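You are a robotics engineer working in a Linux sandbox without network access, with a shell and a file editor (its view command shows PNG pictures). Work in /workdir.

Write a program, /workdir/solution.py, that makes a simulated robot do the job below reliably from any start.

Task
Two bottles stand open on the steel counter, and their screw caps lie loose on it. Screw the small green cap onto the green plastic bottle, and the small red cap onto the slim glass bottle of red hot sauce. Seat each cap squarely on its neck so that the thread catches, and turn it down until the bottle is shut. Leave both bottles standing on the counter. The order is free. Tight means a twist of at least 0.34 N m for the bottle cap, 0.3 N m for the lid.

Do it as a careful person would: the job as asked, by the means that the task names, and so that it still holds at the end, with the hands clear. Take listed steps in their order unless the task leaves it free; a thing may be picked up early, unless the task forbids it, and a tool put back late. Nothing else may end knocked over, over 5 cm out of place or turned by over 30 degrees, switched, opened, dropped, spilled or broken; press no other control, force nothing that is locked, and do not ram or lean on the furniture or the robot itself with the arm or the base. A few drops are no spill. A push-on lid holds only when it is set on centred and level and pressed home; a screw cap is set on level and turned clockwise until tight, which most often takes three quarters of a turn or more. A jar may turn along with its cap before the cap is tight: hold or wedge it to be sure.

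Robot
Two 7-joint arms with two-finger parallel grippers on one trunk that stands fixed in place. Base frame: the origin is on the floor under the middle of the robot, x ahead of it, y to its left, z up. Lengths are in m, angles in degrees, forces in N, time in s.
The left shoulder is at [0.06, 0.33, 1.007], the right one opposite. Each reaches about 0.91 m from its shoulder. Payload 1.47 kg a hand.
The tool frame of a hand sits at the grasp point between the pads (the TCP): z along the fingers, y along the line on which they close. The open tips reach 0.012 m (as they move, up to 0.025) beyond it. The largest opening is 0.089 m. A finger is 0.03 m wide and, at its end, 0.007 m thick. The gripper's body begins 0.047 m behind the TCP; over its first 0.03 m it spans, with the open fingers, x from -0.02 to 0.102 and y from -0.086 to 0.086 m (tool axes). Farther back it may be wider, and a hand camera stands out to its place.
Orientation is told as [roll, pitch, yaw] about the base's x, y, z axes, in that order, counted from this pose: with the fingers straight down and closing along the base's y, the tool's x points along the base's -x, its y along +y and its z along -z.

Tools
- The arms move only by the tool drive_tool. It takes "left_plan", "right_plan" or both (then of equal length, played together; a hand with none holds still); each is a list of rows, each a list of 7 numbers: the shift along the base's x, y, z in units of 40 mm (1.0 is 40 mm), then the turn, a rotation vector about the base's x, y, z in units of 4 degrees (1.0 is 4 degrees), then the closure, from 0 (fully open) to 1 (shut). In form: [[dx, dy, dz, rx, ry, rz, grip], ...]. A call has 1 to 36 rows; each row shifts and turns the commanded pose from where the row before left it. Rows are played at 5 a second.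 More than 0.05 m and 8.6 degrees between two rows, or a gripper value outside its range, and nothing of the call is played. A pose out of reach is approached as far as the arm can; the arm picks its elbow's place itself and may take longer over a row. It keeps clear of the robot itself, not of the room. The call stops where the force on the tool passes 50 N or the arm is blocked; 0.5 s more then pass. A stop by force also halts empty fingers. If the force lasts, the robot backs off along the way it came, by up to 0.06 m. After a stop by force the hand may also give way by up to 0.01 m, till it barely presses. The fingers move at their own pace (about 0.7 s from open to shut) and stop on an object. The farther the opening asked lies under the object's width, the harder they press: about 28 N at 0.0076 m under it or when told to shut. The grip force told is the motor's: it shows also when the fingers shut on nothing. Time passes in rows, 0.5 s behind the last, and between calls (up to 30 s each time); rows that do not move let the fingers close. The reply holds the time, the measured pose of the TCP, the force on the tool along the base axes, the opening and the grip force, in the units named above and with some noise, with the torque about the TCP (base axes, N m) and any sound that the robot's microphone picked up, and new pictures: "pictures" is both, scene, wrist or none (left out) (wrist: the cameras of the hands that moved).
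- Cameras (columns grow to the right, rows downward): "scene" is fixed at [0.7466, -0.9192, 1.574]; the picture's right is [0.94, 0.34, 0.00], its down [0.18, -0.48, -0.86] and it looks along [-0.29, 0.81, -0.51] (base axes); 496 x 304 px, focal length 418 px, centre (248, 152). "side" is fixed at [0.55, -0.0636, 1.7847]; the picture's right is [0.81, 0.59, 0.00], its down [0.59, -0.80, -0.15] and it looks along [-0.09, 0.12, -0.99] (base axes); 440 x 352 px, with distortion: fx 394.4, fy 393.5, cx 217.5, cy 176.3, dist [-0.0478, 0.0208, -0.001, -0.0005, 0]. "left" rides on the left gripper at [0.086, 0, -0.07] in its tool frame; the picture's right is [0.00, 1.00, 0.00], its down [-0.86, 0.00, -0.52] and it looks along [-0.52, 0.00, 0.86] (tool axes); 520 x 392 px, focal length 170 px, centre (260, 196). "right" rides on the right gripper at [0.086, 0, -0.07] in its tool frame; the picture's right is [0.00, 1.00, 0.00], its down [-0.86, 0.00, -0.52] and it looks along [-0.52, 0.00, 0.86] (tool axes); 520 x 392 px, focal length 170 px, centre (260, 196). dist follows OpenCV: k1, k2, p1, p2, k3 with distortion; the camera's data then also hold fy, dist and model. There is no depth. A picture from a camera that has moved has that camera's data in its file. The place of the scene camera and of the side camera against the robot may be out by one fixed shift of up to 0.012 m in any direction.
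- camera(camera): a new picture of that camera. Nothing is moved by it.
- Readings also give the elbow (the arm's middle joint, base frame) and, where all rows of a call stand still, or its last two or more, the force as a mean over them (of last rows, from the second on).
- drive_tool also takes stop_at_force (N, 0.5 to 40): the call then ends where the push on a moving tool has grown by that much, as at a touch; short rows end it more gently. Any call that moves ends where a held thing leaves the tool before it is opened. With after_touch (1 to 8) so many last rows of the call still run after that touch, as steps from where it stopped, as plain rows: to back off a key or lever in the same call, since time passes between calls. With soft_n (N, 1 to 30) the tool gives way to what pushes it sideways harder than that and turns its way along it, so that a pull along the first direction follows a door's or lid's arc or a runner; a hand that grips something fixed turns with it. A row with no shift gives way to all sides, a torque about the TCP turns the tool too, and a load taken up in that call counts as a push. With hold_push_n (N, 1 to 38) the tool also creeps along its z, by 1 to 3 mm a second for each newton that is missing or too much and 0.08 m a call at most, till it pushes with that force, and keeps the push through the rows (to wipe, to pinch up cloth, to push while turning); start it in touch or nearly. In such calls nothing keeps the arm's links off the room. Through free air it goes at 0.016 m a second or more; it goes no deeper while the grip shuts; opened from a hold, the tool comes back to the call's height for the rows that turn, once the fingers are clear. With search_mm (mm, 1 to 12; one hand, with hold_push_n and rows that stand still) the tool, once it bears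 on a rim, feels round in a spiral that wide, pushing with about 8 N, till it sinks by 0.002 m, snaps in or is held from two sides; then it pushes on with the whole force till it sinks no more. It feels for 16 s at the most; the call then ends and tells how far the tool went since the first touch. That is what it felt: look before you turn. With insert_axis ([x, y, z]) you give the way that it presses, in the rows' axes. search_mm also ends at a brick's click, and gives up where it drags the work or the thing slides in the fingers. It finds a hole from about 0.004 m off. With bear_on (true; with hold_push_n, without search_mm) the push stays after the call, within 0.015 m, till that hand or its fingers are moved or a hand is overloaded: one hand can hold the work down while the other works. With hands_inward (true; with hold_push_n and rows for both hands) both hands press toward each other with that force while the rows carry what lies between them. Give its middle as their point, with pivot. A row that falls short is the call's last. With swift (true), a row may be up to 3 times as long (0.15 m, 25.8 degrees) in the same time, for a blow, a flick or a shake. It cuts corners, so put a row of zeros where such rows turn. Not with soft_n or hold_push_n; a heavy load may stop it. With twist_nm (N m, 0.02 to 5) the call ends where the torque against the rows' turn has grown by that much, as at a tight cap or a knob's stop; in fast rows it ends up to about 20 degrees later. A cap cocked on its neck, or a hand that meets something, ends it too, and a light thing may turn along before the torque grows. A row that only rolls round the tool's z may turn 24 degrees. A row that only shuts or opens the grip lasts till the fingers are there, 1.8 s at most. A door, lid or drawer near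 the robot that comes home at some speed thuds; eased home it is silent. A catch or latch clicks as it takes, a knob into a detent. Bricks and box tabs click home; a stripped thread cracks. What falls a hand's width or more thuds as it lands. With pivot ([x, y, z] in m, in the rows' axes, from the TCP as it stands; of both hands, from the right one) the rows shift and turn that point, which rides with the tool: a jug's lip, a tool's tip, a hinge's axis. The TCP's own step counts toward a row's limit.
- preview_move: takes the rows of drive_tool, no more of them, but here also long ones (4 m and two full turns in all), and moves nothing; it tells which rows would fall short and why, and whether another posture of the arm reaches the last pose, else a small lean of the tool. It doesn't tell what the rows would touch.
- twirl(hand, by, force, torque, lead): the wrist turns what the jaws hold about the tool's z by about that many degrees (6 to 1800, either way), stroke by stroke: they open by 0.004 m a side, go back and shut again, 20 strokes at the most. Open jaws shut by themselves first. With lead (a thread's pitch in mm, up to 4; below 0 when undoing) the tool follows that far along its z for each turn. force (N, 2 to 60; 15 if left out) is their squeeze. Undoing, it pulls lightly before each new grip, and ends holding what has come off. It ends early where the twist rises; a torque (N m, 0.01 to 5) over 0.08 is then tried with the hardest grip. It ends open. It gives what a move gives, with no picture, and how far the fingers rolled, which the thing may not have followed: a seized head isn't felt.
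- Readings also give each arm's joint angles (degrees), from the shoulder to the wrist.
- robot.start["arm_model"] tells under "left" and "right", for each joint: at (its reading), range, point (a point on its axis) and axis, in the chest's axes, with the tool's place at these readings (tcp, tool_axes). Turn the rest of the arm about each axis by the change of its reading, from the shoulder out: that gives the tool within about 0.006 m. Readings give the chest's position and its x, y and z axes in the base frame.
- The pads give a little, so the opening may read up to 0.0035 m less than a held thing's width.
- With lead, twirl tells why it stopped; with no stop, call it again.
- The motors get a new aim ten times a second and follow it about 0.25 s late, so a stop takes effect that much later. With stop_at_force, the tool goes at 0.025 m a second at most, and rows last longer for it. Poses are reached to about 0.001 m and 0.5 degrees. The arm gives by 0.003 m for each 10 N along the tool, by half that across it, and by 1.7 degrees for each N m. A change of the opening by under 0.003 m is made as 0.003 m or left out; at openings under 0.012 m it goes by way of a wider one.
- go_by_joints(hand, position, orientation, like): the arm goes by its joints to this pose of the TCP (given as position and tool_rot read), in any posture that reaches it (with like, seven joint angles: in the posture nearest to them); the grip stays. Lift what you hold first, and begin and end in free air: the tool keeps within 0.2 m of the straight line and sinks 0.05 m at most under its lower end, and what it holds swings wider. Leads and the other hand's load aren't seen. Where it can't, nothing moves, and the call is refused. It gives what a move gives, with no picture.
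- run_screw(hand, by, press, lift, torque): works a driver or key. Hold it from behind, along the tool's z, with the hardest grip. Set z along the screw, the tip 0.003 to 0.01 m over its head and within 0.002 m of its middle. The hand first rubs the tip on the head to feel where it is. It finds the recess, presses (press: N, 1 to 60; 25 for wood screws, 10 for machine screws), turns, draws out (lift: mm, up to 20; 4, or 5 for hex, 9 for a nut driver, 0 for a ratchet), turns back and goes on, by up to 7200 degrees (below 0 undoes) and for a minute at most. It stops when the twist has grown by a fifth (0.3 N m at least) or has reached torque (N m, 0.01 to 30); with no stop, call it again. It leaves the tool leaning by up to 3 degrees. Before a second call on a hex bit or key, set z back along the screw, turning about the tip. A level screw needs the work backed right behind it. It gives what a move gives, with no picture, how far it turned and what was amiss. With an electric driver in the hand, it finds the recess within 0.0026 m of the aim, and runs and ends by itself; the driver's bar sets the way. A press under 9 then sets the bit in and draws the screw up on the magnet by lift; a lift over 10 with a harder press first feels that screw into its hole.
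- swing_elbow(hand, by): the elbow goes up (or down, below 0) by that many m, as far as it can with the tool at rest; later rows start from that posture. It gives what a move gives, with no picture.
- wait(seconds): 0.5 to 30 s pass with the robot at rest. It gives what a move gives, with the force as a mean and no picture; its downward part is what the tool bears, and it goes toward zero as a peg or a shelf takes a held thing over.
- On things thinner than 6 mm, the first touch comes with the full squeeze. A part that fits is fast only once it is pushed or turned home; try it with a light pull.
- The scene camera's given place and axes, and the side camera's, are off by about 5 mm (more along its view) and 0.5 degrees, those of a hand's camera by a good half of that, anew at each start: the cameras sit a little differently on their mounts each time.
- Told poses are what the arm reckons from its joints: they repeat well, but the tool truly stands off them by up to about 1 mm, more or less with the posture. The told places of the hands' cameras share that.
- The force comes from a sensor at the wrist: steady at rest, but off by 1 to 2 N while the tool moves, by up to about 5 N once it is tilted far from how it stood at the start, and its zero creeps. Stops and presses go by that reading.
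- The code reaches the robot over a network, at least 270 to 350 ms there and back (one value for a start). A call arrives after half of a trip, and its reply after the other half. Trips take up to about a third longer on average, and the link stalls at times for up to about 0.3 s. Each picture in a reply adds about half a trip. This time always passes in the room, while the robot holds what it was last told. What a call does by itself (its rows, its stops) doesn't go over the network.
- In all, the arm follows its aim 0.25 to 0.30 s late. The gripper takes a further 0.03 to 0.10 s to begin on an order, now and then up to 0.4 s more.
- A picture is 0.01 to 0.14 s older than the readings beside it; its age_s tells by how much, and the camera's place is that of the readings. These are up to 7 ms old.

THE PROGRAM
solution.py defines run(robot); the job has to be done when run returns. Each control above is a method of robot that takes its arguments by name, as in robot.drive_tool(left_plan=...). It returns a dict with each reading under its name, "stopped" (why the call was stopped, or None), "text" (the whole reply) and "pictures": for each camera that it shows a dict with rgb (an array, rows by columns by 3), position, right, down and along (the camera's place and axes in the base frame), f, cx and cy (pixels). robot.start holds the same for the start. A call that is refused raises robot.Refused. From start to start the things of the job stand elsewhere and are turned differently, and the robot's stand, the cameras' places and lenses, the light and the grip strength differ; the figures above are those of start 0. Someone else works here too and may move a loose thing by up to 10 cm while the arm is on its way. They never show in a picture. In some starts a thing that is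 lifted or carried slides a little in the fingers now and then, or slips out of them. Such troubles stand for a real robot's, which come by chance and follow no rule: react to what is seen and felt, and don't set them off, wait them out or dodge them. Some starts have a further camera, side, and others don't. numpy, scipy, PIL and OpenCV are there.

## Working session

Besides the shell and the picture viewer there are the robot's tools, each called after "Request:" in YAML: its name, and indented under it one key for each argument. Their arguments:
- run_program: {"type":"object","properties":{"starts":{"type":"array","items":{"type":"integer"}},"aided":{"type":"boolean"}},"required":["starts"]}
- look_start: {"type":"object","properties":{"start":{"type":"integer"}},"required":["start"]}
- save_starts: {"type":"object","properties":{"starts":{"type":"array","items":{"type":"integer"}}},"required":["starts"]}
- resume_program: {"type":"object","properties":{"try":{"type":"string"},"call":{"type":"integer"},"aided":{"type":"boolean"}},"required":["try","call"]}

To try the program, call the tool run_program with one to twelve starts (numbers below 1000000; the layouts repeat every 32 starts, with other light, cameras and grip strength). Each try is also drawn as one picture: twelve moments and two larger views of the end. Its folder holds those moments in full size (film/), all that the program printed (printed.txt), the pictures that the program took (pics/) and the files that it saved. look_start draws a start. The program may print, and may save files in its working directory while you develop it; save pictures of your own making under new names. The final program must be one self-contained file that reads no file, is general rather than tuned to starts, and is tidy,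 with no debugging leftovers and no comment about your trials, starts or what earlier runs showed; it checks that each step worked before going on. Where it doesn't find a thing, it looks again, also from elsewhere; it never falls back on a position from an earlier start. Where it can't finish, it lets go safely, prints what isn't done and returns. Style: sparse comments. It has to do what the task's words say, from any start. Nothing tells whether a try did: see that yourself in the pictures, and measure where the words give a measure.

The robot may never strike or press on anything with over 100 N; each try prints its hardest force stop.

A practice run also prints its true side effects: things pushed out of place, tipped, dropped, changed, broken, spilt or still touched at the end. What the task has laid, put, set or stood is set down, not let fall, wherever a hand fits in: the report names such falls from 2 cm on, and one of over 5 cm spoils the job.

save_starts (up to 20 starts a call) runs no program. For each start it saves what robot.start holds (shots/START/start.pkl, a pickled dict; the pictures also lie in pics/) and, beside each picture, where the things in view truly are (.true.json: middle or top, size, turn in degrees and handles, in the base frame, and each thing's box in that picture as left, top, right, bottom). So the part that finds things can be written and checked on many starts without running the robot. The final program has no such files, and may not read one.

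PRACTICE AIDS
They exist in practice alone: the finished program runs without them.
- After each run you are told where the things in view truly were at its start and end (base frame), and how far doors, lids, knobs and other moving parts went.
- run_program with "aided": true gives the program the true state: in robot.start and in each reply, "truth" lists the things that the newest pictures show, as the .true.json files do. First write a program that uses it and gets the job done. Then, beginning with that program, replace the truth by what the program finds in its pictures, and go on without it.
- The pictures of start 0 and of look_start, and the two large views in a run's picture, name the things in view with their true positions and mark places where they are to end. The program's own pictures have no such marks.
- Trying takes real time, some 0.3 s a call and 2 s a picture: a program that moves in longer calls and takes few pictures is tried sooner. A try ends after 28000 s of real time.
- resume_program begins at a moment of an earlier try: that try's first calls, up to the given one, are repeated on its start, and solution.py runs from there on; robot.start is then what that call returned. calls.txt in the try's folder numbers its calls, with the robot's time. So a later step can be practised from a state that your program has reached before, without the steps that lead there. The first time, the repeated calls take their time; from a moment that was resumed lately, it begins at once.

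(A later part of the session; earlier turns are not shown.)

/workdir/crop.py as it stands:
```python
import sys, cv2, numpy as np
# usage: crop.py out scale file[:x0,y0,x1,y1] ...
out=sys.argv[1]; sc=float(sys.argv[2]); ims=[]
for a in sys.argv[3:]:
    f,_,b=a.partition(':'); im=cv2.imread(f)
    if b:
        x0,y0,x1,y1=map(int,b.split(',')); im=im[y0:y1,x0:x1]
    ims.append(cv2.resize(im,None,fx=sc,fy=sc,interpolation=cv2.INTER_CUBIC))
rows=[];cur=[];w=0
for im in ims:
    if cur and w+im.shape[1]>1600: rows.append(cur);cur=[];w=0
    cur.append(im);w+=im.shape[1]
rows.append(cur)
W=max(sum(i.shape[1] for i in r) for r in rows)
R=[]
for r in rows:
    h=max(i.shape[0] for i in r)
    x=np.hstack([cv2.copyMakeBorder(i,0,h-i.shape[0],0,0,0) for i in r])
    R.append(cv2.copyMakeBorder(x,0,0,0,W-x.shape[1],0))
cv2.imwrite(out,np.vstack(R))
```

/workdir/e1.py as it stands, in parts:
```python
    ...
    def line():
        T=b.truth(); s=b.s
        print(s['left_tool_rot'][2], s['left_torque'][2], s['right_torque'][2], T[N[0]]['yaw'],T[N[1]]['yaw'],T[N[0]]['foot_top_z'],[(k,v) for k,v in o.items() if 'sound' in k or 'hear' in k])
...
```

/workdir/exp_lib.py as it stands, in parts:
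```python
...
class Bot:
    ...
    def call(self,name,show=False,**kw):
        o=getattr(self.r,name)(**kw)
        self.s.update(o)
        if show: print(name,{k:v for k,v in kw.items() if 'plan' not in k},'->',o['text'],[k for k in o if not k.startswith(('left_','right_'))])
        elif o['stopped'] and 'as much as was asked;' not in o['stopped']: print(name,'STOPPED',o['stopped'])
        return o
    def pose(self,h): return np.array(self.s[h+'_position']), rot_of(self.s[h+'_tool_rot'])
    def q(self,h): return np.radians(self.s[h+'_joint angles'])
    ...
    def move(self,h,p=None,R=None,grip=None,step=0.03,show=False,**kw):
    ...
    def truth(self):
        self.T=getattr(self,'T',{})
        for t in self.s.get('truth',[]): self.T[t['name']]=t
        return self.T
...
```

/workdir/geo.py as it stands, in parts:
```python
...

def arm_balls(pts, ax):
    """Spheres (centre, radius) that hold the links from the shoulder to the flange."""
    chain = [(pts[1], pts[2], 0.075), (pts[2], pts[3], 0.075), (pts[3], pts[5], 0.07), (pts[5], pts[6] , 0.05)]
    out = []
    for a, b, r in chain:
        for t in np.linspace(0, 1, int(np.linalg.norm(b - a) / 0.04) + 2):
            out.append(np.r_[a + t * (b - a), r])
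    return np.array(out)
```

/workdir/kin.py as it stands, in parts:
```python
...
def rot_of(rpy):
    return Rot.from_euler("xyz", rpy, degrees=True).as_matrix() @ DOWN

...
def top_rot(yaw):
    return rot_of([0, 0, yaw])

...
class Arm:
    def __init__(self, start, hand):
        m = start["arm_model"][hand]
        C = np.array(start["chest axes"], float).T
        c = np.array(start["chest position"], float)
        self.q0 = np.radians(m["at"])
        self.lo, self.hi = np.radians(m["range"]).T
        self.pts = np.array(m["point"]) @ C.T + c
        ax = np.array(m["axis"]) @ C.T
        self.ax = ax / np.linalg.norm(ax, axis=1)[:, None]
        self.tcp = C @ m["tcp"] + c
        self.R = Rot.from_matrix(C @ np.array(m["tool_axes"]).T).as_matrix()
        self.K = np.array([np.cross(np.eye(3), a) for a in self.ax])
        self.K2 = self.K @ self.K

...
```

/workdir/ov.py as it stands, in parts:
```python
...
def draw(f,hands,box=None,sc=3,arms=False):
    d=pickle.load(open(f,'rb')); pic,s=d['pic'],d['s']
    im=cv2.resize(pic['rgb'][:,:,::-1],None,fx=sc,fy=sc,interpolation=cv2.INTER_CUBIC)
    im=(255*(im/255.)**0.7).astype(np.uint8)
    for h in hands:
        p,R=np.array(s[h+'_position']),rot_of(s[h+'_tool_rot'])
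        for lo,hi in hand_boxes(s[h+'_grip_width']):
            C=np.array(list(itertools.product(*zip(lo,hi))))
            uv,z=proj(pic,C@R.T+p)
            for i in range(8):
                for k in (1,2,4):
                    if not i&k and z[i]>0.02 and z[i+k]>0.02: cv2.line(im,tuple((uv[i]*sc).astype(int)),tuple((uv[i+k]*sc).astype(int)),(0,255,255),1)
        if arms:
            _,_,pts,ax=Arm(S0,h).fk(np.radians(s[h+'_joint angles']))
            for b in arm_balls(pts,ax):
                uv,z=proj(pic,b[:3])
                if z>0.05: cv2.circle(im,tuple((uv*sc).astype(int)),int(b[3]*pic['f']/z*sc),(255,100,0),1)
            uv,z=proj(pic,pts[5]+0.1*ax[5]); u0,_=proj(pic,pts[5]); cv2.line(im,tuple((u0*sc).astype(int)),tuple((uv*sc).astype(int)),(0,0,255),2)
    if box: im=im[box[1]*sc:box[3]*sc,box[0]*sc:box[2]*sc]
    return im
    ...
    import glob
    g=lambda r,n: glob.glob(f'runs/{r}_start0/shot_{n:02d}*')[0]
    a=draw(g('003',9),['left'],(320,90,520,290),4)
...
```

```bash
cd /workdir; head -n -1 runs/008_start0/printed.txt | cut -c1-200;  head -n -1 runs/009_start0/printed.txt | cut -c1-200
```

```text
[1, 0, 0] 1 [ 1.2 -0.5  0.3] [ 1.6 -0.3 -3.1] [-0.2, 0.3, 0.6] [-0.01, -0.01, -0.01] [0.601, 0.155, 0.992] 2 [0.599, 0.155, 0.891] 0
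[1, 0, 0] 2 [ 2.1 -0.6 -0.4] [ 2.8 -0.6 -3.2] [0.0, 0.4, 0.3] [-0.05, 0.02, -0.01] [0.602, 0.155, 0.992] 2 [0.599, 0.155, 0.891] 0
[1, 0, 0] 3 [ 2.3  0.3 -0.4] [ 3.   0.  -3.3] [-0.2, 0.4, 0.5] [-0.03, 0.0, 0.0] [0.602, 0.156, 0.992] 2 [0.599, 0.155, 0.891] 0
[1, 0, 0] 4 [4.2 0.4 0.2] [ 4.   0.1 -3.2] [-0.4, 0.4, 0.6] [-0.02, -0.03, -0.01] [0.603, 0.156, 0.992] 2 [0.599, 0.155, 0.891] 0
[1, 0, 0] -1 [-0.9  0.6 -0.4] [ -0.5   0.  -15. ] [-0.3, 0.3, -0.2] [0.0, -0.07, 0.0] [0.599, 0.155, 0.981] 0 [0.599, 0.155, 0.892] 0
[1, 0, 0] -2 [-2.5  0.  -0.2] [-2.3 -0.2 -3.7] [-0.7, 0.1, 0.7] [0.0, -0.06, -0.01] [0.597, 0.156, 0.992] 1 [0.599, 0.155, 0.892] 0
[1, 0, 0] -3 [-2.7  1.1 -0.2] [-2.6  0.7 -3.8] [-0.6, 0.3, 0.6] [-0.02, -0.04, 0.0] [0.597, 0.157, 0.992] 1 [0.599, 0.155, 0.892] 0
[1, 0, 0] -4 [-4.3  0.3  0.7] [-3.5  0.2 -3.5] [0.1, 0.4, 0.3] [-0.09, 0.0, 0.0] [0.596, 0.156, 0.992] 0 [0.599, 0.155, 0.892] 0
[0, 1, 0] 1 [0.  1.4 0.2] [ 0.5  0.8 -3.2] [-0.3, 0.4, -0.2] [-0.07, -0.04, 0.0] [0.6, 0.157, 0.992] 1 [0.599, 0.155, 0.892] 0
[0, 1, 0] 2 [-0.1  1.4  0.7] [-0.5  1.5 -3.3] [-0.2, 0.0, 0.7] [0.01, 0.0, 0.01] [0.599, 0.157, 0.992] 1 [0.599, 0.155, 0.892] 0
[0, 1, 0] 3 [-0.2  3.2 -0.5] [-0.1  2.7 -3.5] [-0.1, 0.3, 0.9] [-0.04, 0.0, -0.01] [0.599, 0.158, 0.992] 1 [0.599, 0.155, 0.892] 0
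[0, 1, 0] 4 [-0.3  4.5 -0.9] [-0.4  4.1 -3.4] [0.0, 0.1, 0.6] [-0.03, -0.01, -0.01] [0.599, 0.16, 0.992] 1 [0.599, 0.155, 0.892] 0
[0, 1, 0] -1 [-0.2  0.2 -0.9] [  0.2  -1.  -15.1] [-0.1, 0.5, 0.8] [0.09, 0.06, -0.01] [0.599, 0.155, 0.981] 0 [0.599, 0.155, 0.892] 0
[0, 1, 0] -2 [-0.3 -1.6  0.2] [  0.1  -1.5 -15.1] [0.0, 0.5, 0.3] [-0.01, 0.01, 0.01] [0.599, 0.154, 0.981] 0 [0.6, 0.155, 0.892] 0
[0, 1, 0] -3 [ 0.3 -3.   0.2] [ 0.7 -3.5 -6.3] [-0.2, 0.2, 0.5] [-0.01, 0.0, 0.0] [0.6, 0.152, 0.992] 0 [0.6, 0.154, 0.892] 0
[0, 1, 0] -4 [ 0.  -4.3  0.7] [-0.2 -3.6 -6.3] [-0.1, -0.1, 0.5] [0.01, -0.04, 0.0] [0.599, 0.152, 0.992] 1 [0.6, 0.155, 0.892] 0
[1, 0, 0] 1 [ 1.1 -0.3  0.9] [  1.2   0.2 -13.9] [-0.1, 0.0, 0.5] [0.05, 0.0, 0.0] [0.559, -0.075, 0.941] 0 [0.559, -0.075, 0.872] 0
[1, 0, 0] 2 [ 1.9 -0.2 -0.5] [  1.6   0.4 -14.1] [-0.5, -0.1, 0.4] [0.0, 0.03, 0.01] [0.56, -0.075, 0.941] 0 [0.56, -0.075, 0.872] 0
[1, 0, 0] 3 [ 2.4  0.1 -0.5] [  2.5   0.5 -14. ] [-0.4, 0.1, 0.5] [-0.02, 0.08, 0.0] [0.561, -0.075, 0.941] 0 [0.56, -0.075, 0.872] 0
[1, 0, 0] 4 [3.8 0.5 0. ] [  3.1   0.7 -13.8] [-0.4, 0.0, 0.4] [0.0, 0.04, 0.0] [0.561, -0.075, 0.941] 1 [0.561, -0.075, 0.872] 1
[1, 0, 0] -1 [-0.5 -0.4 -0.4] [-0.6  0.3 -4.4] [0.0, 0.2, 0.6] [-0.01, 0.03, 0.0] [0.558, -0.075, 0.951] 0 [0.561, -0.075, 0.872] 0
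[1, 0, 0] -2 [-2.1 -0.4  0.2] [-1.6  0.1 -4.1] [-0.1, 0.0, 0.5] [-0.01, -0.01, 0.0] [0.556, -0.076, 0.951] 1 [0.561, -0.075, 0.872] 0
[1, 0, 0] -3 [-2.8 -0.5 -0.3] [-2.1  0.6 -4.2] [-0.2, 0.0, 0.0] [-0.01, -0.02, 0.01] [0.556, -0.075, 0.951] 0 [0.561, -0.075, 0.872] 0
[1, 0, 0] -4 [-4.5  0.  -0.5] [-4.   0.4 -4.4] [-0.5, 0.1, 0.6] [-0.02, -0.04, 0.0] [0.554, -0.075, 0.951] 0 [0.561, -0.075, 0.872] 0
[0, 1, 0] 1 [-0.3  0.8 -0.2] [-0.5  1.2 -4.1] [-0.2, 0.1, 0.5] [-0.03, -0.02, -0.01] [0.558, -0.074, 0.951] 0 [0.561, -0.075, 0.872] 0
[0, 1, 0] 2 [ 0.1  1.8 -0.4] [ 0.7  2.5 -6.7] [0.2, 0.4, 0.3] [-0.05, -0.01, 0.0] [0.559, -0.073, 0.951] 0 [0.561, -0.075, 0.872] 0
[0, 1, 0] 3 [0.2 3.  0. ] [ 0.8  3.  -6.5] [0.1, 0.1, 0.3] [-0.02, -0.04, 0.01] [0.559, -0.072, 0.951] 0 [0.561, -0.075, 0.872] 0
[0, 1, 0] 4 [0.4 4.2 0.7] [ 0.4  4.3 -4.7] [0.0, -0.1, 0.1] [-0.02, 0.01, -0.01] [0.559, -0.071, 0.953] 0 [0.561, -0.075, 0.872] 0
[0, 1, 0] -1 [ 0.2 -1.3  0. ] [ 0.4 -0.8 -6.5] [0.0, 0.1, 0.1] [-0.01, -0.04, 0.0] [0.559, -0.076, 0.951] 0 [0.561, -0.075, 0.872] 0
[0, 1, 0] -2 [ 0.6 -1.5  0. ] [ 0.2 -1.6 -6.6] [-0.3, 0.1, 0.3] [-0.03, -0.04, 0.0] [0.558, -0.077, 0.951] 0 [0.561, -0.075, 0.872] 0
[0, 1, 0] -3 [ 0.3 -3.1  0. ] [ 0.4 -2.5 -6.5] [-0.1, 0.0, 0.4] [-0.03, 0.0, 0.0] [0.559, -0.078, 0.951] 0 [0.561, -0.075, 0.872] 0
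[0, 1, 0] -4 [-0.1 -4.6  0. ] [-0.1 -4.3 -6.5] [0.0, 0.1, 0.5] [-0.03, -0.02, 0.0] [0.558, -0.08, 0.951] 0 [0.561, -0.075, 0.872] 0
```

```bash
cd /workdir; cat > e2.py <<'E'

def run(robot):
    b=Bot(robot); b.grip={'left':1,'right':1}
    h,N,top='left',('lid','hot sauce bottle'),np.array([0.5985,0.1545,1.0225])
    if b.s['left_grip_width']>0.05: h,N,top='right',('bottle cap','lime juice bottle'),np.array([0.560,-0.0747,0.9726]); b.move('left',grip=1)
    R=b.pose(h)[1]; R=top_rot(b.s[h+'_tool_rot'][2])
    for d in ([2,0,0],[0,2,0],[-2,0,0],[0,-2,0],[2.5,2.5,0],[-2.5,2.5,0],[-2.5,-2.5,0],[2.5,-2.5,0]):
            p=top+np.array(d)*1e-3
            b.move(h,p,R)
            p0=b.pose(h)[0]
            o=b.move(h,p-0.02*Z,R,step=0.001,stop_at_force=2.5)
            T=b.truth(); s=b.s
            print(d,(b.pose(h)[0]-top)*1e3,s[h+'_wrist_force'],s[h+'_torque'],T[N[0]]['centre'],T[N[0]]['tilt'],T[N[1]]['centre'],T[N[1]]['tilt'],s['time_s'])
            o=b.call('drive_tool',pictures='none',hold_push_n=6,search_mm=5,**{h+'_plan':[[0,0,0,0,0,0,1]]*3})
            T=b.truth(); s=b.s
            print('   ->',(b.pose(h)[0]-top)*1e3,s[h+'_wrist_force'],s[h+'_torque'],T[N[0]]['centre'],T[N[0]]['tilt'],T[N[1]]['centre'],T[N[1]]['tilt'],s['time_s'],o['text'].split('\n')[-1][:200])
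            b.move(h,b.pose(h)[0]*[1,1,0]+top*[0,0,1],R)
    print('.'*1500)
E
cat kin.py exp_lib.py e2.py > solution.py
```

```text
(no output)
```

Request:
resume_program:
  try: "runs/007_start0"
  call: 22
  aided: true

```text
start 0: the program ran to its end; ended at 162 s after 32 calls; force stops 0; side effects: hot sauce is still touched; hot sauce/cap is still touched; picture: runs/010_start0/film.png
truly, at the start (base frame, m): lime juice bottle middle [0.559, -0.075, 0.871], turned -28.0 degrees; hot sauce bottle middle [0.599, 0.156, 0.891], turned -52.0 degrees; lid middle [0.53, 0.23, 0.809], turned 180.0 degrees; bottle cap middle [0.53, -0.23, 0.808], turned 180.0 degrees
truly, at the end (base frame, m): lime juice bottle middle [0.559, -0.075, 0.871], turned -28.0 degrees; hot sauce bottle middle [0.6, 0.155, 0.892], turned -50.0 degrees; lid middle [0.601, 0.156, 0.996], turned -170.0 degrees; slice of tomato middle [0.745, 0.16, 0.808], turned -140.0 degrees; slice of tomato middle [0.745, 0.09, 0.808], turned 180.0 degrees; slice of tomato middle [0.745, 0.23, 0.808], turned -100.0 degrees; salad tray middle [0.805, 0.185, 0.807], turned 180.0 degrees; slice of cucumber middle [0.815, 0.19, 0.807], turned -80.0 degrees; slice of cucumber middle [0.82, 0.135, 0.807], turned -130.0 degrees; slice of cucumber middle [0.815, 0.08, 0.807], turned 180.0 degrees; sausage middle [0.85, 0.265, 0.814]; sausage middle [0.85, 0.295, 0.814]; slice of cucumber middle [0.88, 0.085, 0.807], turned -30.0 degrees; left counter drawer middle [0.604, 0.382, 0.676], slid to 0.0 (shut 0.0, open 0.38); slice of cheese middle [0.8, -0.075, 0.811]; slice of cheese middle [0.8, -0.075, 0.808]
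truly, parts that move: left counter drawer slides from 0 (shut) to 380 (open) mm: 0 at the start, 0 to 0 on the way, 0 at the end
 [-2.5 -2.4 -3.4] [0.0, 0.0, 0.1] [-0.01, 0.01, -0.01] [0.596, 0.152, 0.992] 1 [0.599, 0.156, 0.892] 0 137.3
drive_tool STOPPED stopped in row 3 (left hand): it sank and bears again, or is held from two sides; the commanded pose is now the measured one
   -> [  1.1   1.  -15.1] [-0.1, -0.2, 0.5] [-0.01, -0.01, -0.01] [0.6, 0.156, 0.981] 0 [0.6, 0.156, 0.892] 0 144.7 stopped in row 3 (left hand): it sank and bears again, or is held from two sides; the commanded pose is now the measured one
[2.5, -2.5, 0] [ 2.4 -2.6 -3.4] [-0.1, 0.1, 0.8] [-0.01, 0.01, -0.01] [0.601, 0.152, 0.992] 0 [0.6, 0.156, 0.892] 0 149.9
drive_tool STOPPED stopped in row 3 (left hand): it sank and bears again, or is held from two sides; the commanded pose is now the measured one
   -> [  1.6   1.5 -15.1] [-0.1, -0.4, 0.9] [-0.03, 0.0, -0.01] [0.6, 0.156, 0.981] 0 [0.6, 0.156, 0.892] 0 160.5 stopped in row 3 (left hand): it sank and bears again, or is held from two sides; the commanded pose is now the measured one
......................................................................................................................................................................................................................................................................................................................................................................................................................................................................................................................................................................................................................................................................................................................................................................................................................................................................................................................................................................................................................................................................................................................................................................................................................................................................................................................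......................................................................................................................................................................................................................................
```

Request:
resume_program:
  try: "runs/003_start0"
  call: 29
  aided: true

```text
start 0: the program ran to its end; ended at 159 s after 33 calls; force stops 0; side effects: lime bottle is still touched; lime bottle/cap is still touched; picture: runs/011_start0/film.png
truly, at the start (base frame, m): lime juice bottle middle [0.559, -0.075, 0.871], turned -28.0 degrees; hot sauce bottle middle [0.599, 0.156, 0.891], turned -52.0 degrees; lid middle [0.53, 0.23, 0.809], turned 180.0 degrees; bottle cap middle [0.53, -0.23, 0.808], turned 180.0 degrees
truly, at the end (base frame, m): lime juice bottle middle [0.559, -0.077, 0.872], turned -30.0 degrees; hot sauce bottle middle [0.599, 0.156, 0.891], turned -52.0 degrees; bottle cap middle [0.559, -0.077, 0.956], turned -145.0 degrees; right counter drawer middle [0.604, -0.153, 0.676], slid to 0.0 (shut 0.0, open 0.38); slice of cheese middle [0.8, -0.075, 0.811]; slice of cheese middle [0.8, -0.075, 0.808]; side plate middle [0.8, -0.075, 0.81], turned 180.0 degrees; slice of tomato middle [0.745, 0.09, 0.808], turned 180.0 degrees; slice of bread middle [0.761, -0.263, 0.81]; slice of cucumber middle [0.815, 0.08, 0.807], turned 180.0 degrees; slice of tomato middle [0.745, 0.16, 0.808], turned -140.0 degrees; lid middle [0.53, 0.23, 0.809], turned 180.0 degrees; slice of cucumber middle [0.82, 0.135, 0.807], turned -130.0 degrees; bread tray middle [0.82, -0.32, 0.807], turned 180.0 degrees; slice of tomato middle [0.745, 0.23, 0.808], turned -100.0 degrees; slice of cucumber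 middle [0.88, 0.085, 0.807], turned -30.0 degrees
truly, parts that move: right counter drawer slides from 0 (shut) to 380 (open) mm: 0 at the start, 0 to 0 on the way, 0 at the end
.5] [-0.02, 0.0, 0.0] [0.558, -0.076, 0.942] 1 [0.558, -0.076, 0.872] 1 123.1 stopped in row 3 (right hand): it sank and bears again, or is held from two sides; the commanded pose is now the measured one
[-2.5, -2.5, 0] [ -1.5  -1.7 -13.7] [0.7, 0.1, 0.3] [-0.04, -0.06, 0.0] [0.557, -0.077, 0.942] 1 [0.558, -0.076, 0.872] 1 129.7
   -> [  1.4  -2.8 -13.5] [-3.2, 3.7, 7.1] [0.13, 0.21, -0.02] [0.56, -0.078, 0.942] 1 [0.56, -0.077, 0.872] 1 147.2 stops so far: 1, the hardest at 50 N
[2.5, -2.5, 0] [ 2.3 -2.3 -3.6] [-0.2, 0.0, 0.7] [0.01, -0.01, 0.0] [0.561, -0.078, 0.952] 1 [0.559, -0.077, 0.872] 3 151.5
drive_tool STOPPED stopped in row 3 (right hand): it sank and bears again, or is held from two sides; the commanded pose is now the measured one
   -> [ -0.7  -2.2 -13.8] [-0.3, 0.5, 0.8] [-0.02, -0.1, 0.0] [0.558, -0.078, 0.941] 0 [0.558, -0.077, 0.872] 0 157.6 stopped in row 3 (right hand): it sank and bears again, or is held from two sides; the commanded pose is now the measured one
..................................................................................................................................................................................................................................................................................................................................................................................................................................................................................................................................................................................................................................................................................................................................................................................................................................................................................................................................................................................................................................................................................................................................................................................................................................................................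..........................................................................................................................................................................................................................................................................................
```

```bash
cd /workdir; head -n -1 runs/010_start0/printed.txt | cut -c1-300;  head -n -1 runs/011_start0/printed.txt | cut -c1-300
```

```text
[2, 0, 0] [ 2.3 -0.7 -3.1] [-0.4, 0.5, 0.3] [-0.06, -0.05, 0.0] [0.601, 0.154, 0.992] 2 [0.599, 0.155, 0.891] 0 54.4
drive_tool STOPPED stopped in row 3 (left hand): it sank and bears again, or is held from two sides; the commanded pose is now the measured one
   -> [  2.    1.3 -15.2] [-0.1, -0.5, 0.2] [-0.04, -0.01, -0.01] [0.6, 0.156, 0.981] 0 [0.6, 0.156, 0.892] 0 61.2 stopped in row 3 (left hand): it sank and bears again, or is held from two sides; the commanded pose is now the measured one
[0, 2, 0] [ 0.4  1.6 -3.4] [-0.3, 0.3, 0.4] [-0.02, -0.02, 0.0] [0.599, 0.156, 0.992] 0 [0.6, 0.155, 0.892] 0 65.7
   -> [  0.4  -1.9 -15.1] [0.1, 2.5, 5.3] [0.05, -0.06, -0.01] [0.599, 0.153, 0.981] 0 [0.6, 0.153, 0.892] 0 84.1 chest axes: [[1.0, 0.0, 0.0001], [0.0, 1.0, 0.0], [-0.0001, 0.0, 1.0]]
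[-2, 0, 0] [-2.2 -0.5 -3.8] [-0.3, 0.7, 0.5] [-0.04, -0.02, 0.0] [0.597, 0.154, 0.992] 1 [0.599, 0.155, 0.892] 0 88.4
drive_tool STOPPED stopped in row 3 (left hand): it sank and bears again, or is held from two sides; the commanded pose is now the measured one
   -> [  1.    1.2 -15. ] [-0.1, -0.7, 0.6] [0.0, -0.01, -0.03] [0.6, 0.156, 0.981] 0 [0.6, 0.156, 0.892] 0 95.9 stopped in row 3 (left hand): it sank and bears again, or is held from two sides; the commanded pose is now the measured one
[0, -2, 0] [ 0.5 -1.7 -3.7] [-0.3, 0.4, 0.5] [-0.06, -0.03, 0.0] [0.599, 0.153, 0.992] 1 [0.6, 0.155, 0.892] 0 101.6
drive_tool STOPPED stopped in row 3 (left hand): it sank and bears again, or is held from two sides; the commanded pose is now the measured one
   -> [  1.5   1.5 -15. ] [-0.3, -0.5, 0.5] [-0.04, -0.02, -0.01] [0.6, 0.156, 0.981] 0 [0.6, 0.156, 0.892] 0 108.8 stopped in row 3 (left hand): it sank and bears again, or is held from two sides; the commanded pose is now the measured one
[2.5, 2.5, 0] [ 2.7  1.5 -3.4] [-0.3, 0.2, 0.6] [-0.04, -0.02, 0.0] [0.601, 0.157, 0.992] 1 [0.6, 0.156, 0.892] 0 113.8
drive_tool STOPPED stopped in row 3 (left hand): it sank and bears again, or is held from two sides; the commanded pose is now the measured one
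   -> [  1.3   1.5 -14.9] [0.2, -1.2, 0.3] [-0.01, -0.02, -0.02] [0.6, 0.156, 0.981] 0 [0.6, 0.155, 0.892] 0 120.0 stopped in row 3 (left hand): it sank and bears again, or is held from two sides; the commanded pose is now the measured one
[-2.5, 2.5, 0] [-2.1  2.5 -3.5] [-0.5, 0.4, 0.6] [-0.04, -0.05, -0.01] [0.596, 0.157, 0.992] 0 [0.6, 0.156, 0.892] 0 124.5
drive_tool STOPPED stopped in row 3 (left hand): it sank and bears again, or is held from two sides; the commanded pose is now the measured one
   -> [  0.    0.  -14.8] [0.5, 0.5, 0.6] [0.0, 0.01, 0.0] [0.599, 0.155, 0.981] 1 [0.599, 0.156, 0.892] 1 132.9 stopped in row 3 (left hand): it sank and bears again, or is held from two sides; the commanded pose is now the measured one
[-2.5, -2.5, 0] [-2.5 -2.4 -3.4] [0.0, 0.0, 0.1] [-0.01, 0.01, -0.01] [0.596, 0.152, 0.992] 1 [0.599, 0.156, 0.892] 0 137.3
drive_tool STOPPED stopped in row 3 (left hand): it sank and bears again, or is held from two sides; the commanded pose is now the measured one
   -> [  1.1   1.  -15.1] [-0.1, -0.2, 0.5] [-0.01, -0.01, -0.01] [0.6, 0.156, 0.981] 0 [0.6, 0.156, 0.892] 0 144.7 stopped in row 3 (left hand): it sank and bears again, or is held from two sides; the commanded pose is now the measured one
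[2.5, -2.5, 0] [ 2.4 -2.6 -3.4] [-0.1, 0.1, 0.8] [-0.01, 0.01, -0.01] [0.601, 0.152, 0.992] 0 [0.6, 0.156, 0.892] 0 149.9
drive_tool STOPPED stopped in row 3 (left hand): it sank and bears again, or is held from two sides; the commanded pose is now the measured one
   -> [  1.6   1.5 -15.1] [-0.1, -0.4, 0.9] [-0.03, 0.0, -0.01] [0.6, 0.156, 0.981] 0 [0.6, 0.156, 0.892] 0 160.5 stopped in row 3 (left hand): it sank and bears again, or is held from two sides; the commanded pose is now the measured one
[2, 0, 0] [ 2.4 -0.5 -4.3] [-0.1, -0.1, 0.4] [0.0, 0.01, 0.0] [0.561, -0.076, 0.951] 0 [0.559, -0.075, 0.871] 0 49.8
drive_tool STOPPED stopped in row 3 (right hand): it sank and bears again, or is held from two sides; the commanded pose is now the measured one
   -> [ -0.8   1.5 -14.1] [0.2, 0.0, 0.6] [0.02, -0.02, 0.0] [0.558, -0.074, 0.941] 1 [0.559, -0.074, 0.872] 1 56.0 stopped in row 3 (right hand): it sank and bears again, or is held from two sides; the commanded pose is now the measured one
[0, 2, 0] [ -0.2   1.5 -13.9] [0.1, -0.3, 0.4] [-0.02, 0.04, 0.0] [0.559, -0.074, 0.941] 0 [0.559, -0.074, 0.872] 0 62.5
   -> [ -4.5  -3.7 -13.7] [6.5, 3.6, 4.3] [0.15, -0.11, -0.02] [0.555, -0.079, 0.942] 1 [0.556, -0.079, 0.872] 1 79.9 stops so far: 1, the hardest at 50 N
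[-2, 0, 0] [-3.3 -0.4 -4. ] [-0.3, 0.0, 0.2] [0.0, -0.04, 0.0] [0.556, -0.076, 0.952] 1 [0.559, -0.074, 0.872] 1 83.8
drive_tool STOPPED stopped in row 3 (right hand): it sank and bears again, or is held from two sides; the commanded pose is now the measured one
   -> [  0.3   0.3 -13.9] [0.0, 0.6, 0.3] [-0.06, -0.05, 0.01] [0.559, -0.075, 0.941] 1 [0.559, -0.075, 0.872] 1 91.3 stopped in row 3 (right hand): it sank and bears again, or is held from two sides; the commanded pose is now the measured one
[0, -2, 0] [ 0.3 -1.8 -4.3] [0.0, 0.0, 0.3] [0.0, 0.0, 0.01] [0.559, -0.077, 0.951] 1 [0.559, -0.075, 0.872] 0 95.8
drive_tool STOPPED stopped in row 3 (right hand): it sank and bears again, or is held from two sides; the commanded pose is now the measured one
   -> [  1.3   0.  -13.8] [-0.6, 0.8, 0.2] [-0.03, -0.03, 0.0] [0.56, -0.076, 0.941] 0 [0.56, -0.075, 0.872] 0 100.1 stopped in row 3 (right hand): it sank and bears again, or is held from two sides; the commanded pose is now the measured one
[2.5, 2.5, 0] [ 2.5  2.  -4.2] [0.1, -0.2, 0.6] [0.01, 0.01, 0.0] [0.562, -0.074, 0.951] 0 [0.56, -0.075, 0.872] 0 104.5
drive_tool STOPPED stopped in row 3 (right hand): it sank and bears again, or is held from two sides; the commanded pose is now the measured one
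   -> [ -0.3  -0.6 -14.1] [0.5, 0.6, 0.7] [0.0, -0.03, 0.0] [0.559, -0.076, 0.941] 0 [0.559, -0.076, 0.872] 0 110.2 stopped in row 3 (right hand): it sank and bears again, or is held from two sides; the commanded pose is now the measured one
[-2.5, 2.5, 0] [-2.3  2.4 -4.2] [-0.4, 0.0, 0.7] [-0.04, -0.02, 0.0] [0.557, -0.073, 0.951] 1 [0.559, -0.076, 0.872] 0 115.0
drive_tool STOPPED stopped in row 3 (right hand): it sank and bears again, or is held from two sides; the commanded pose is now the measured one
   -> [ -1.3  -0.9 -13.7] [0.1, 0.5, 0.5] [-0.02, 0.0, 0.0] [0.558, -0.076, 0.942] 1 [0.558, -0.076, 0.872] 1 123.1 stopped in row 3 (right hand): it sank and bears again, or is held from two sides; the commanded pose is now the measured one
[-2.5, -2.5, 0] [ -1.5  -1.7 -13.7] [0.7, 0.1, 0.3] [-0.04, -0.06, 0.0] [0.557, -0.077, 0.942] 1 [0.558, -0.076, 0.872] 1 129.7
   -> [  1.4  -2.8 -13.5] [-3.2, 3.7, 7.1] [0.13, 0.21, -0.02] [0.56, -0.078, 0.942] 1 [0.56, -0.077, 0.872] 1 147.2 stops so far: 1, the hardest at 50 N
[2.5, -2.5, 0] [ 2.3 -2.3 -3.6] [-0.2, 0.0, 0.7] [0.01, -0.01, 0.0] [0.561, -0.078, 0.952] 1 [0.559, -0.077, 0.872] 3 151.5
drive_tool STOPPED stopped in row 3 (right hand): it sank and bears again, or is held from two sides; the commanded pose is now the measured one
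   -> [ -0.7  -2.2 -13.8] [-0.3, 0.5, 0.8] [-0.02, -0.1, 0.0] [0.558, -0.078, 0.941] 0 [0.558, -0.077, 0.872] 0 157.6 stopped in row 3 (right hand): it sank and bears again, or is held from two sides; the commanded pose is now the measured one
```

```bash
cd /workdir
python3 - <<'E'
import pickle,cv2,numpy as np
ims=[]
for i,h in [(0,'right'),(1,'right'),(4,'left'),(7,'left')]:
    s=pickle.load(open(f'shots/{i}/start.pkl','rb'))
    im=s['pictures'][h]['rgb'][205:345,110:410,::-1]
    im=(255*(im/255.)**0.6).astype(np.uint8)
    ims.append(cv2.resize(im,None,fx=2.66,fy=2.66,interpolation=cv2.INTER_CUBIC))
cv2.imwrite('v/a.png',np.vstack([np.hstack(ims[:2]),np.hstack(ims[2:])]))
E
```

```text
(no output)
```

View /workdir/v/a.png

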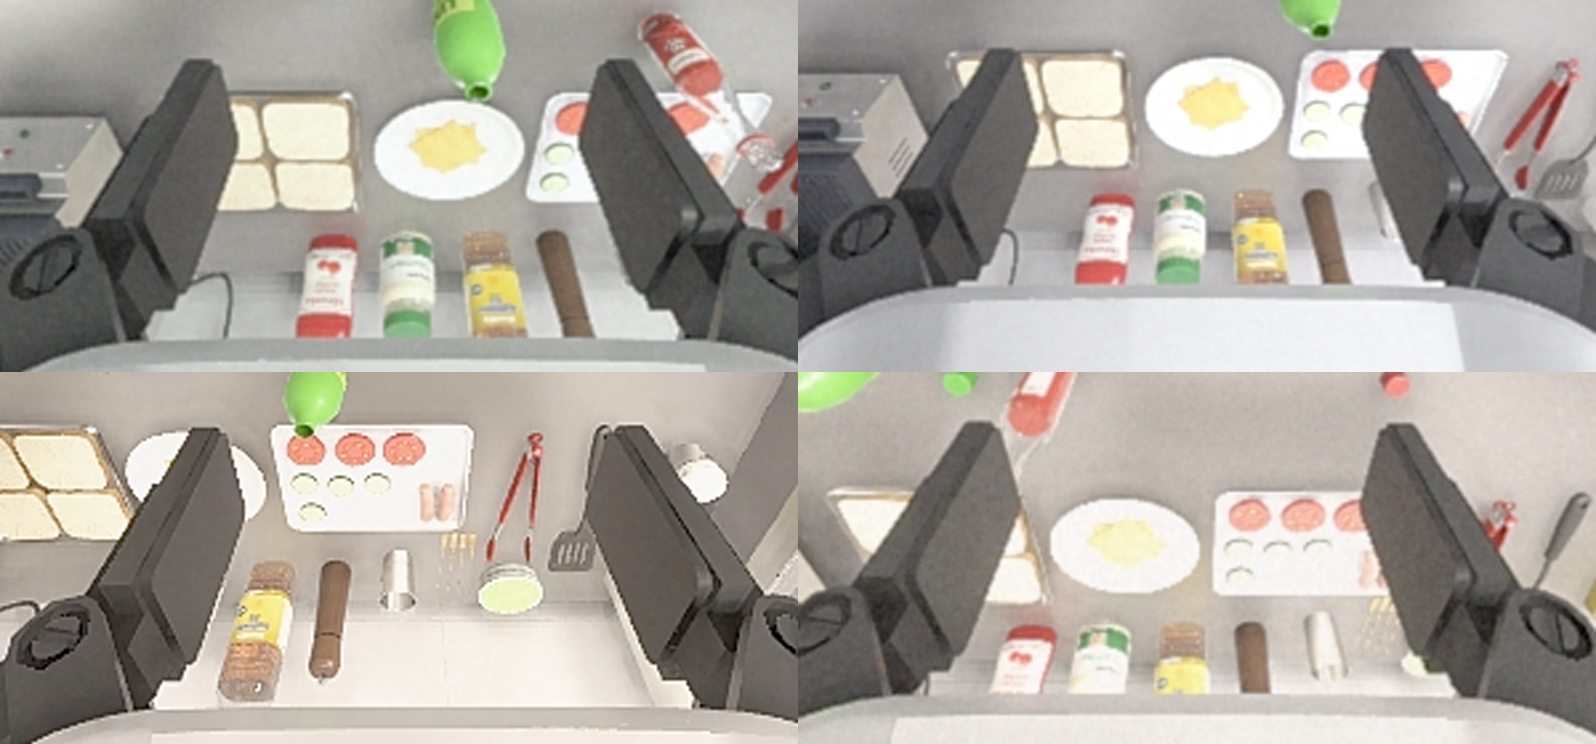

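```bash
cd /workdir; python3 - <<'E'
s=open('geo.py').read()
i=s.index('def arm_balls')
s=s[:i]+'''def arm_balls(pts, ax, R):
    """Spheres (centre, radius) that hold the links from the shoulder to the flange."""
    heel = pts[6] - 0.11 * R[:, 2]
    chain = [(pts[1], pts[2], 0.08), (pts[2], pts[3], 0.08), (pts[3], pts[5], 0.075),
             (pts[5] - 0.04 * ax[5], pts[5] + 0.04 * ax[5], 0.06), (pts[5], heel, 0.05), (heel, pts[6], 0.048)]
    out = []
    for a, b, r in chain:
        for t in np.linspace(0, 1, int(np.linalg.norm(b - a) / 0.04) + 2):
            out.append(np.r_[a + t * (b - a), r])
    return np.array(out)
'''
open('geo.py','w').write(s)
s=open('ov.py').read()
s=s.replace("_,_,pts,ax=Arm","_,RR,pts,ax=Arm").replace("arm_balls(pts,ax)","arm_balls(pts,ax,RR)")
s=s[:s.index("    a=draw")]+'''    a=draw(g('006',5),['right','left'],(0,0,400,300),2,True)
    b=draw(g('003',8),['right','left'],(0,0,400,300),2,True)
    c=draw(g('003',4),['left'],(0,0,400,300),2,True)
    d=draw(g('007',10),['right','left'],(0,0,400,300),2,True)
    for i,x in enumerate((a,b,c,d)): cv2.imwrite(f'v/t{i}.png',x)
'''
open('ov.py','w').write(s)
E
python3 ov.py; python3 crop.py v/a.png 1 v/t0.png v/t1.png v/t2.png v/t3.png
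```

```text
(no output)
```

View /workdir/v/a.png

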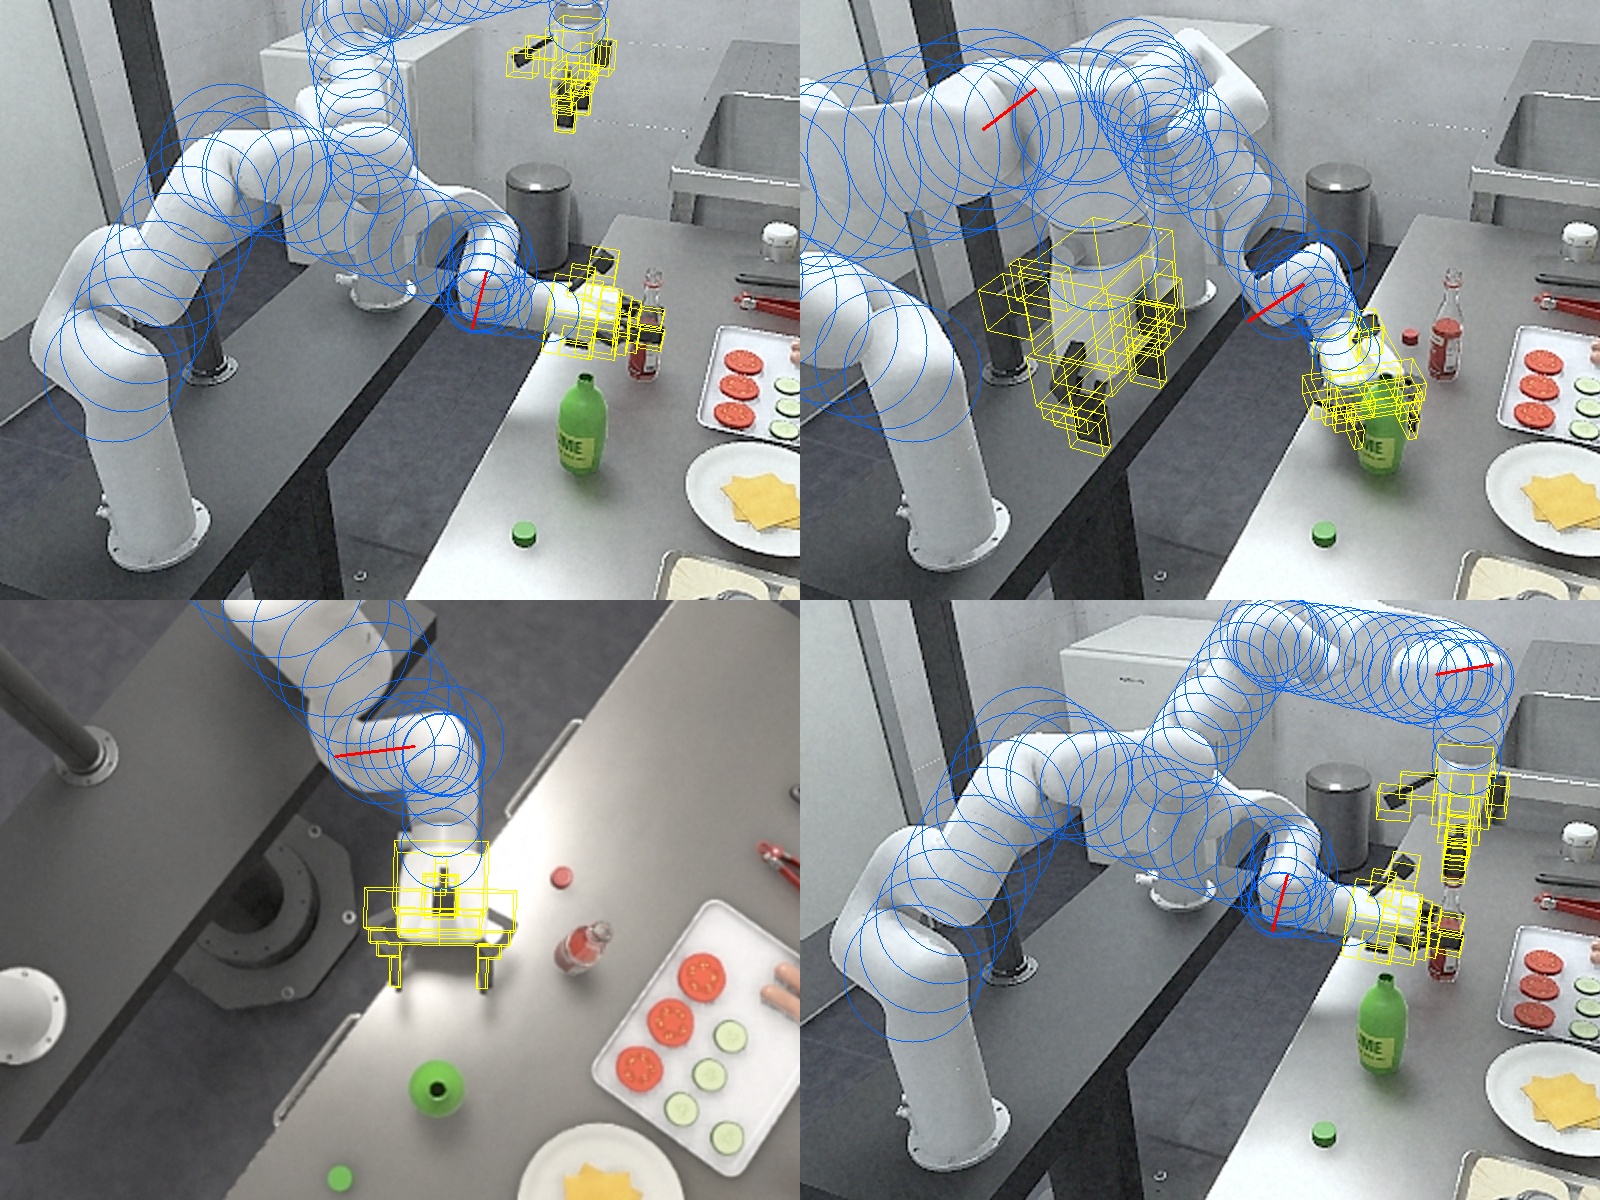

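```bash
cd /workdir; python3 - <<'E'
s=open('geo.py').read()
i=s.index('def arm_balls')
open('geo.py','w').write(s[:i])
E
cat > prof.py <<'E'
import pickle, cv2, glob
exec(open('kin.py').read())
from scipy.ndimage import map_coordinates
np.set_printoptions(precision=4,suppress=True,linewidth=200)
g=lambda r,n: glob.glob(f'runs/{r}_start0/shot_{n:02d}*')[0]
def unroll(f,c,zr,sc=4000,w=0.04):
    d=pickle.load(open(f,'rb')); pic,s=d['pic'],d['s']
    h='left' if '_left' in f else 'right'
    p,R=np.array(s[h+'_position']),rot_of(s[h+'_tool_rot'])
    print(f,(pic['position']-p)@R, R.T@pic['along'],R.T@pic['right'])
    v=np.array(c)-pic['position'][:2]; v/=np.linalg.norm(v); lat=np.array([v[1],-v[0],0])
    zz,ll=np.meshgrid(np.arange(zr[1],zr[0],-1/sc),np.arange(-w,w,1/sc),indexing='ij')
    P=np.r_[c,0.8]+zz[...,None]*Z+ll[...,None]*lat
    dd=P-pic['position']; z=dd@pic['along']
    u=pic['cx']+pic['f']*(dd@pic['right'])/z-0.5; vv=pic['cy']+pic['f']*(dd@pic['down'])/z-0.5
    im=cv2.remap(pic['rgb'][:,:,::-1].copy(),u.astype('f4'),vv.astype('f4'),cv2.INTER_CUBIC)
    for k in np.arange(0,0.2,0.01):
        y=int((zr[1]-k)*sc); cv2.line(im,(0,y),(25,y),(0,255,255),1); cv2.putText(im,str(round(k*1000)),(0,y-2),0,0.4,(0,255,255))
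    for k in np.arange(-0.03,0.031,0.01):
        x=int((w+k)*sc); im[::8,x]=(255,255,0)
    return im
ims=[unroll(g('003',2),(0.559,-0.075),(-0.02,0.2)),unroll(g('003',5),(0.559,-0.075),(-0.02,0.2)),
     unroll(g('006',1),(0.599,0.156),(-0.02,0.2)),unroll(g('006',2),(0.599,0.156),(-0.02,0.2)),unroll(g('006',3),(0.599,0.156),(-0.02,0.2))]
cv2.imwrite('v/a.png',np.hstack(ims))
E
python3 prof.py
```

```text
runs/003_start0/shot_02_left_.pkl [ 0.0864 -0.0004 -0.0692] [-0.5157  0.0001  0.8567] [-0.0007  1.0001 -0.0005]
runs/003_start0/shot_05_left_.pkl [ 0.0863 -0.0007 -0.0693] [-0.5159 -0.0017  0.8566] [-0.0012  0.9999  0.0013]
runs/006_start0/shot_01_right_.pkl [ 0.0869 -0.0008 -0.0702] [-0.5172 -0.0003  0.8559] [0.0019 1.0001 0.0015]
runs/006_start0/shot_02_right_.pkl [ 0.087  -0.0009 -0.0703] [-0.5166 -0.0015  0.8562] [0.0005 1.0001 0.0021]
runs/006_start0/shot_03_right_.pkl [ 0.0869 -0.0005 -0.07  ] [-0.5167 -0.0007  0.8562] [0.0014 1.     0.0017]
```

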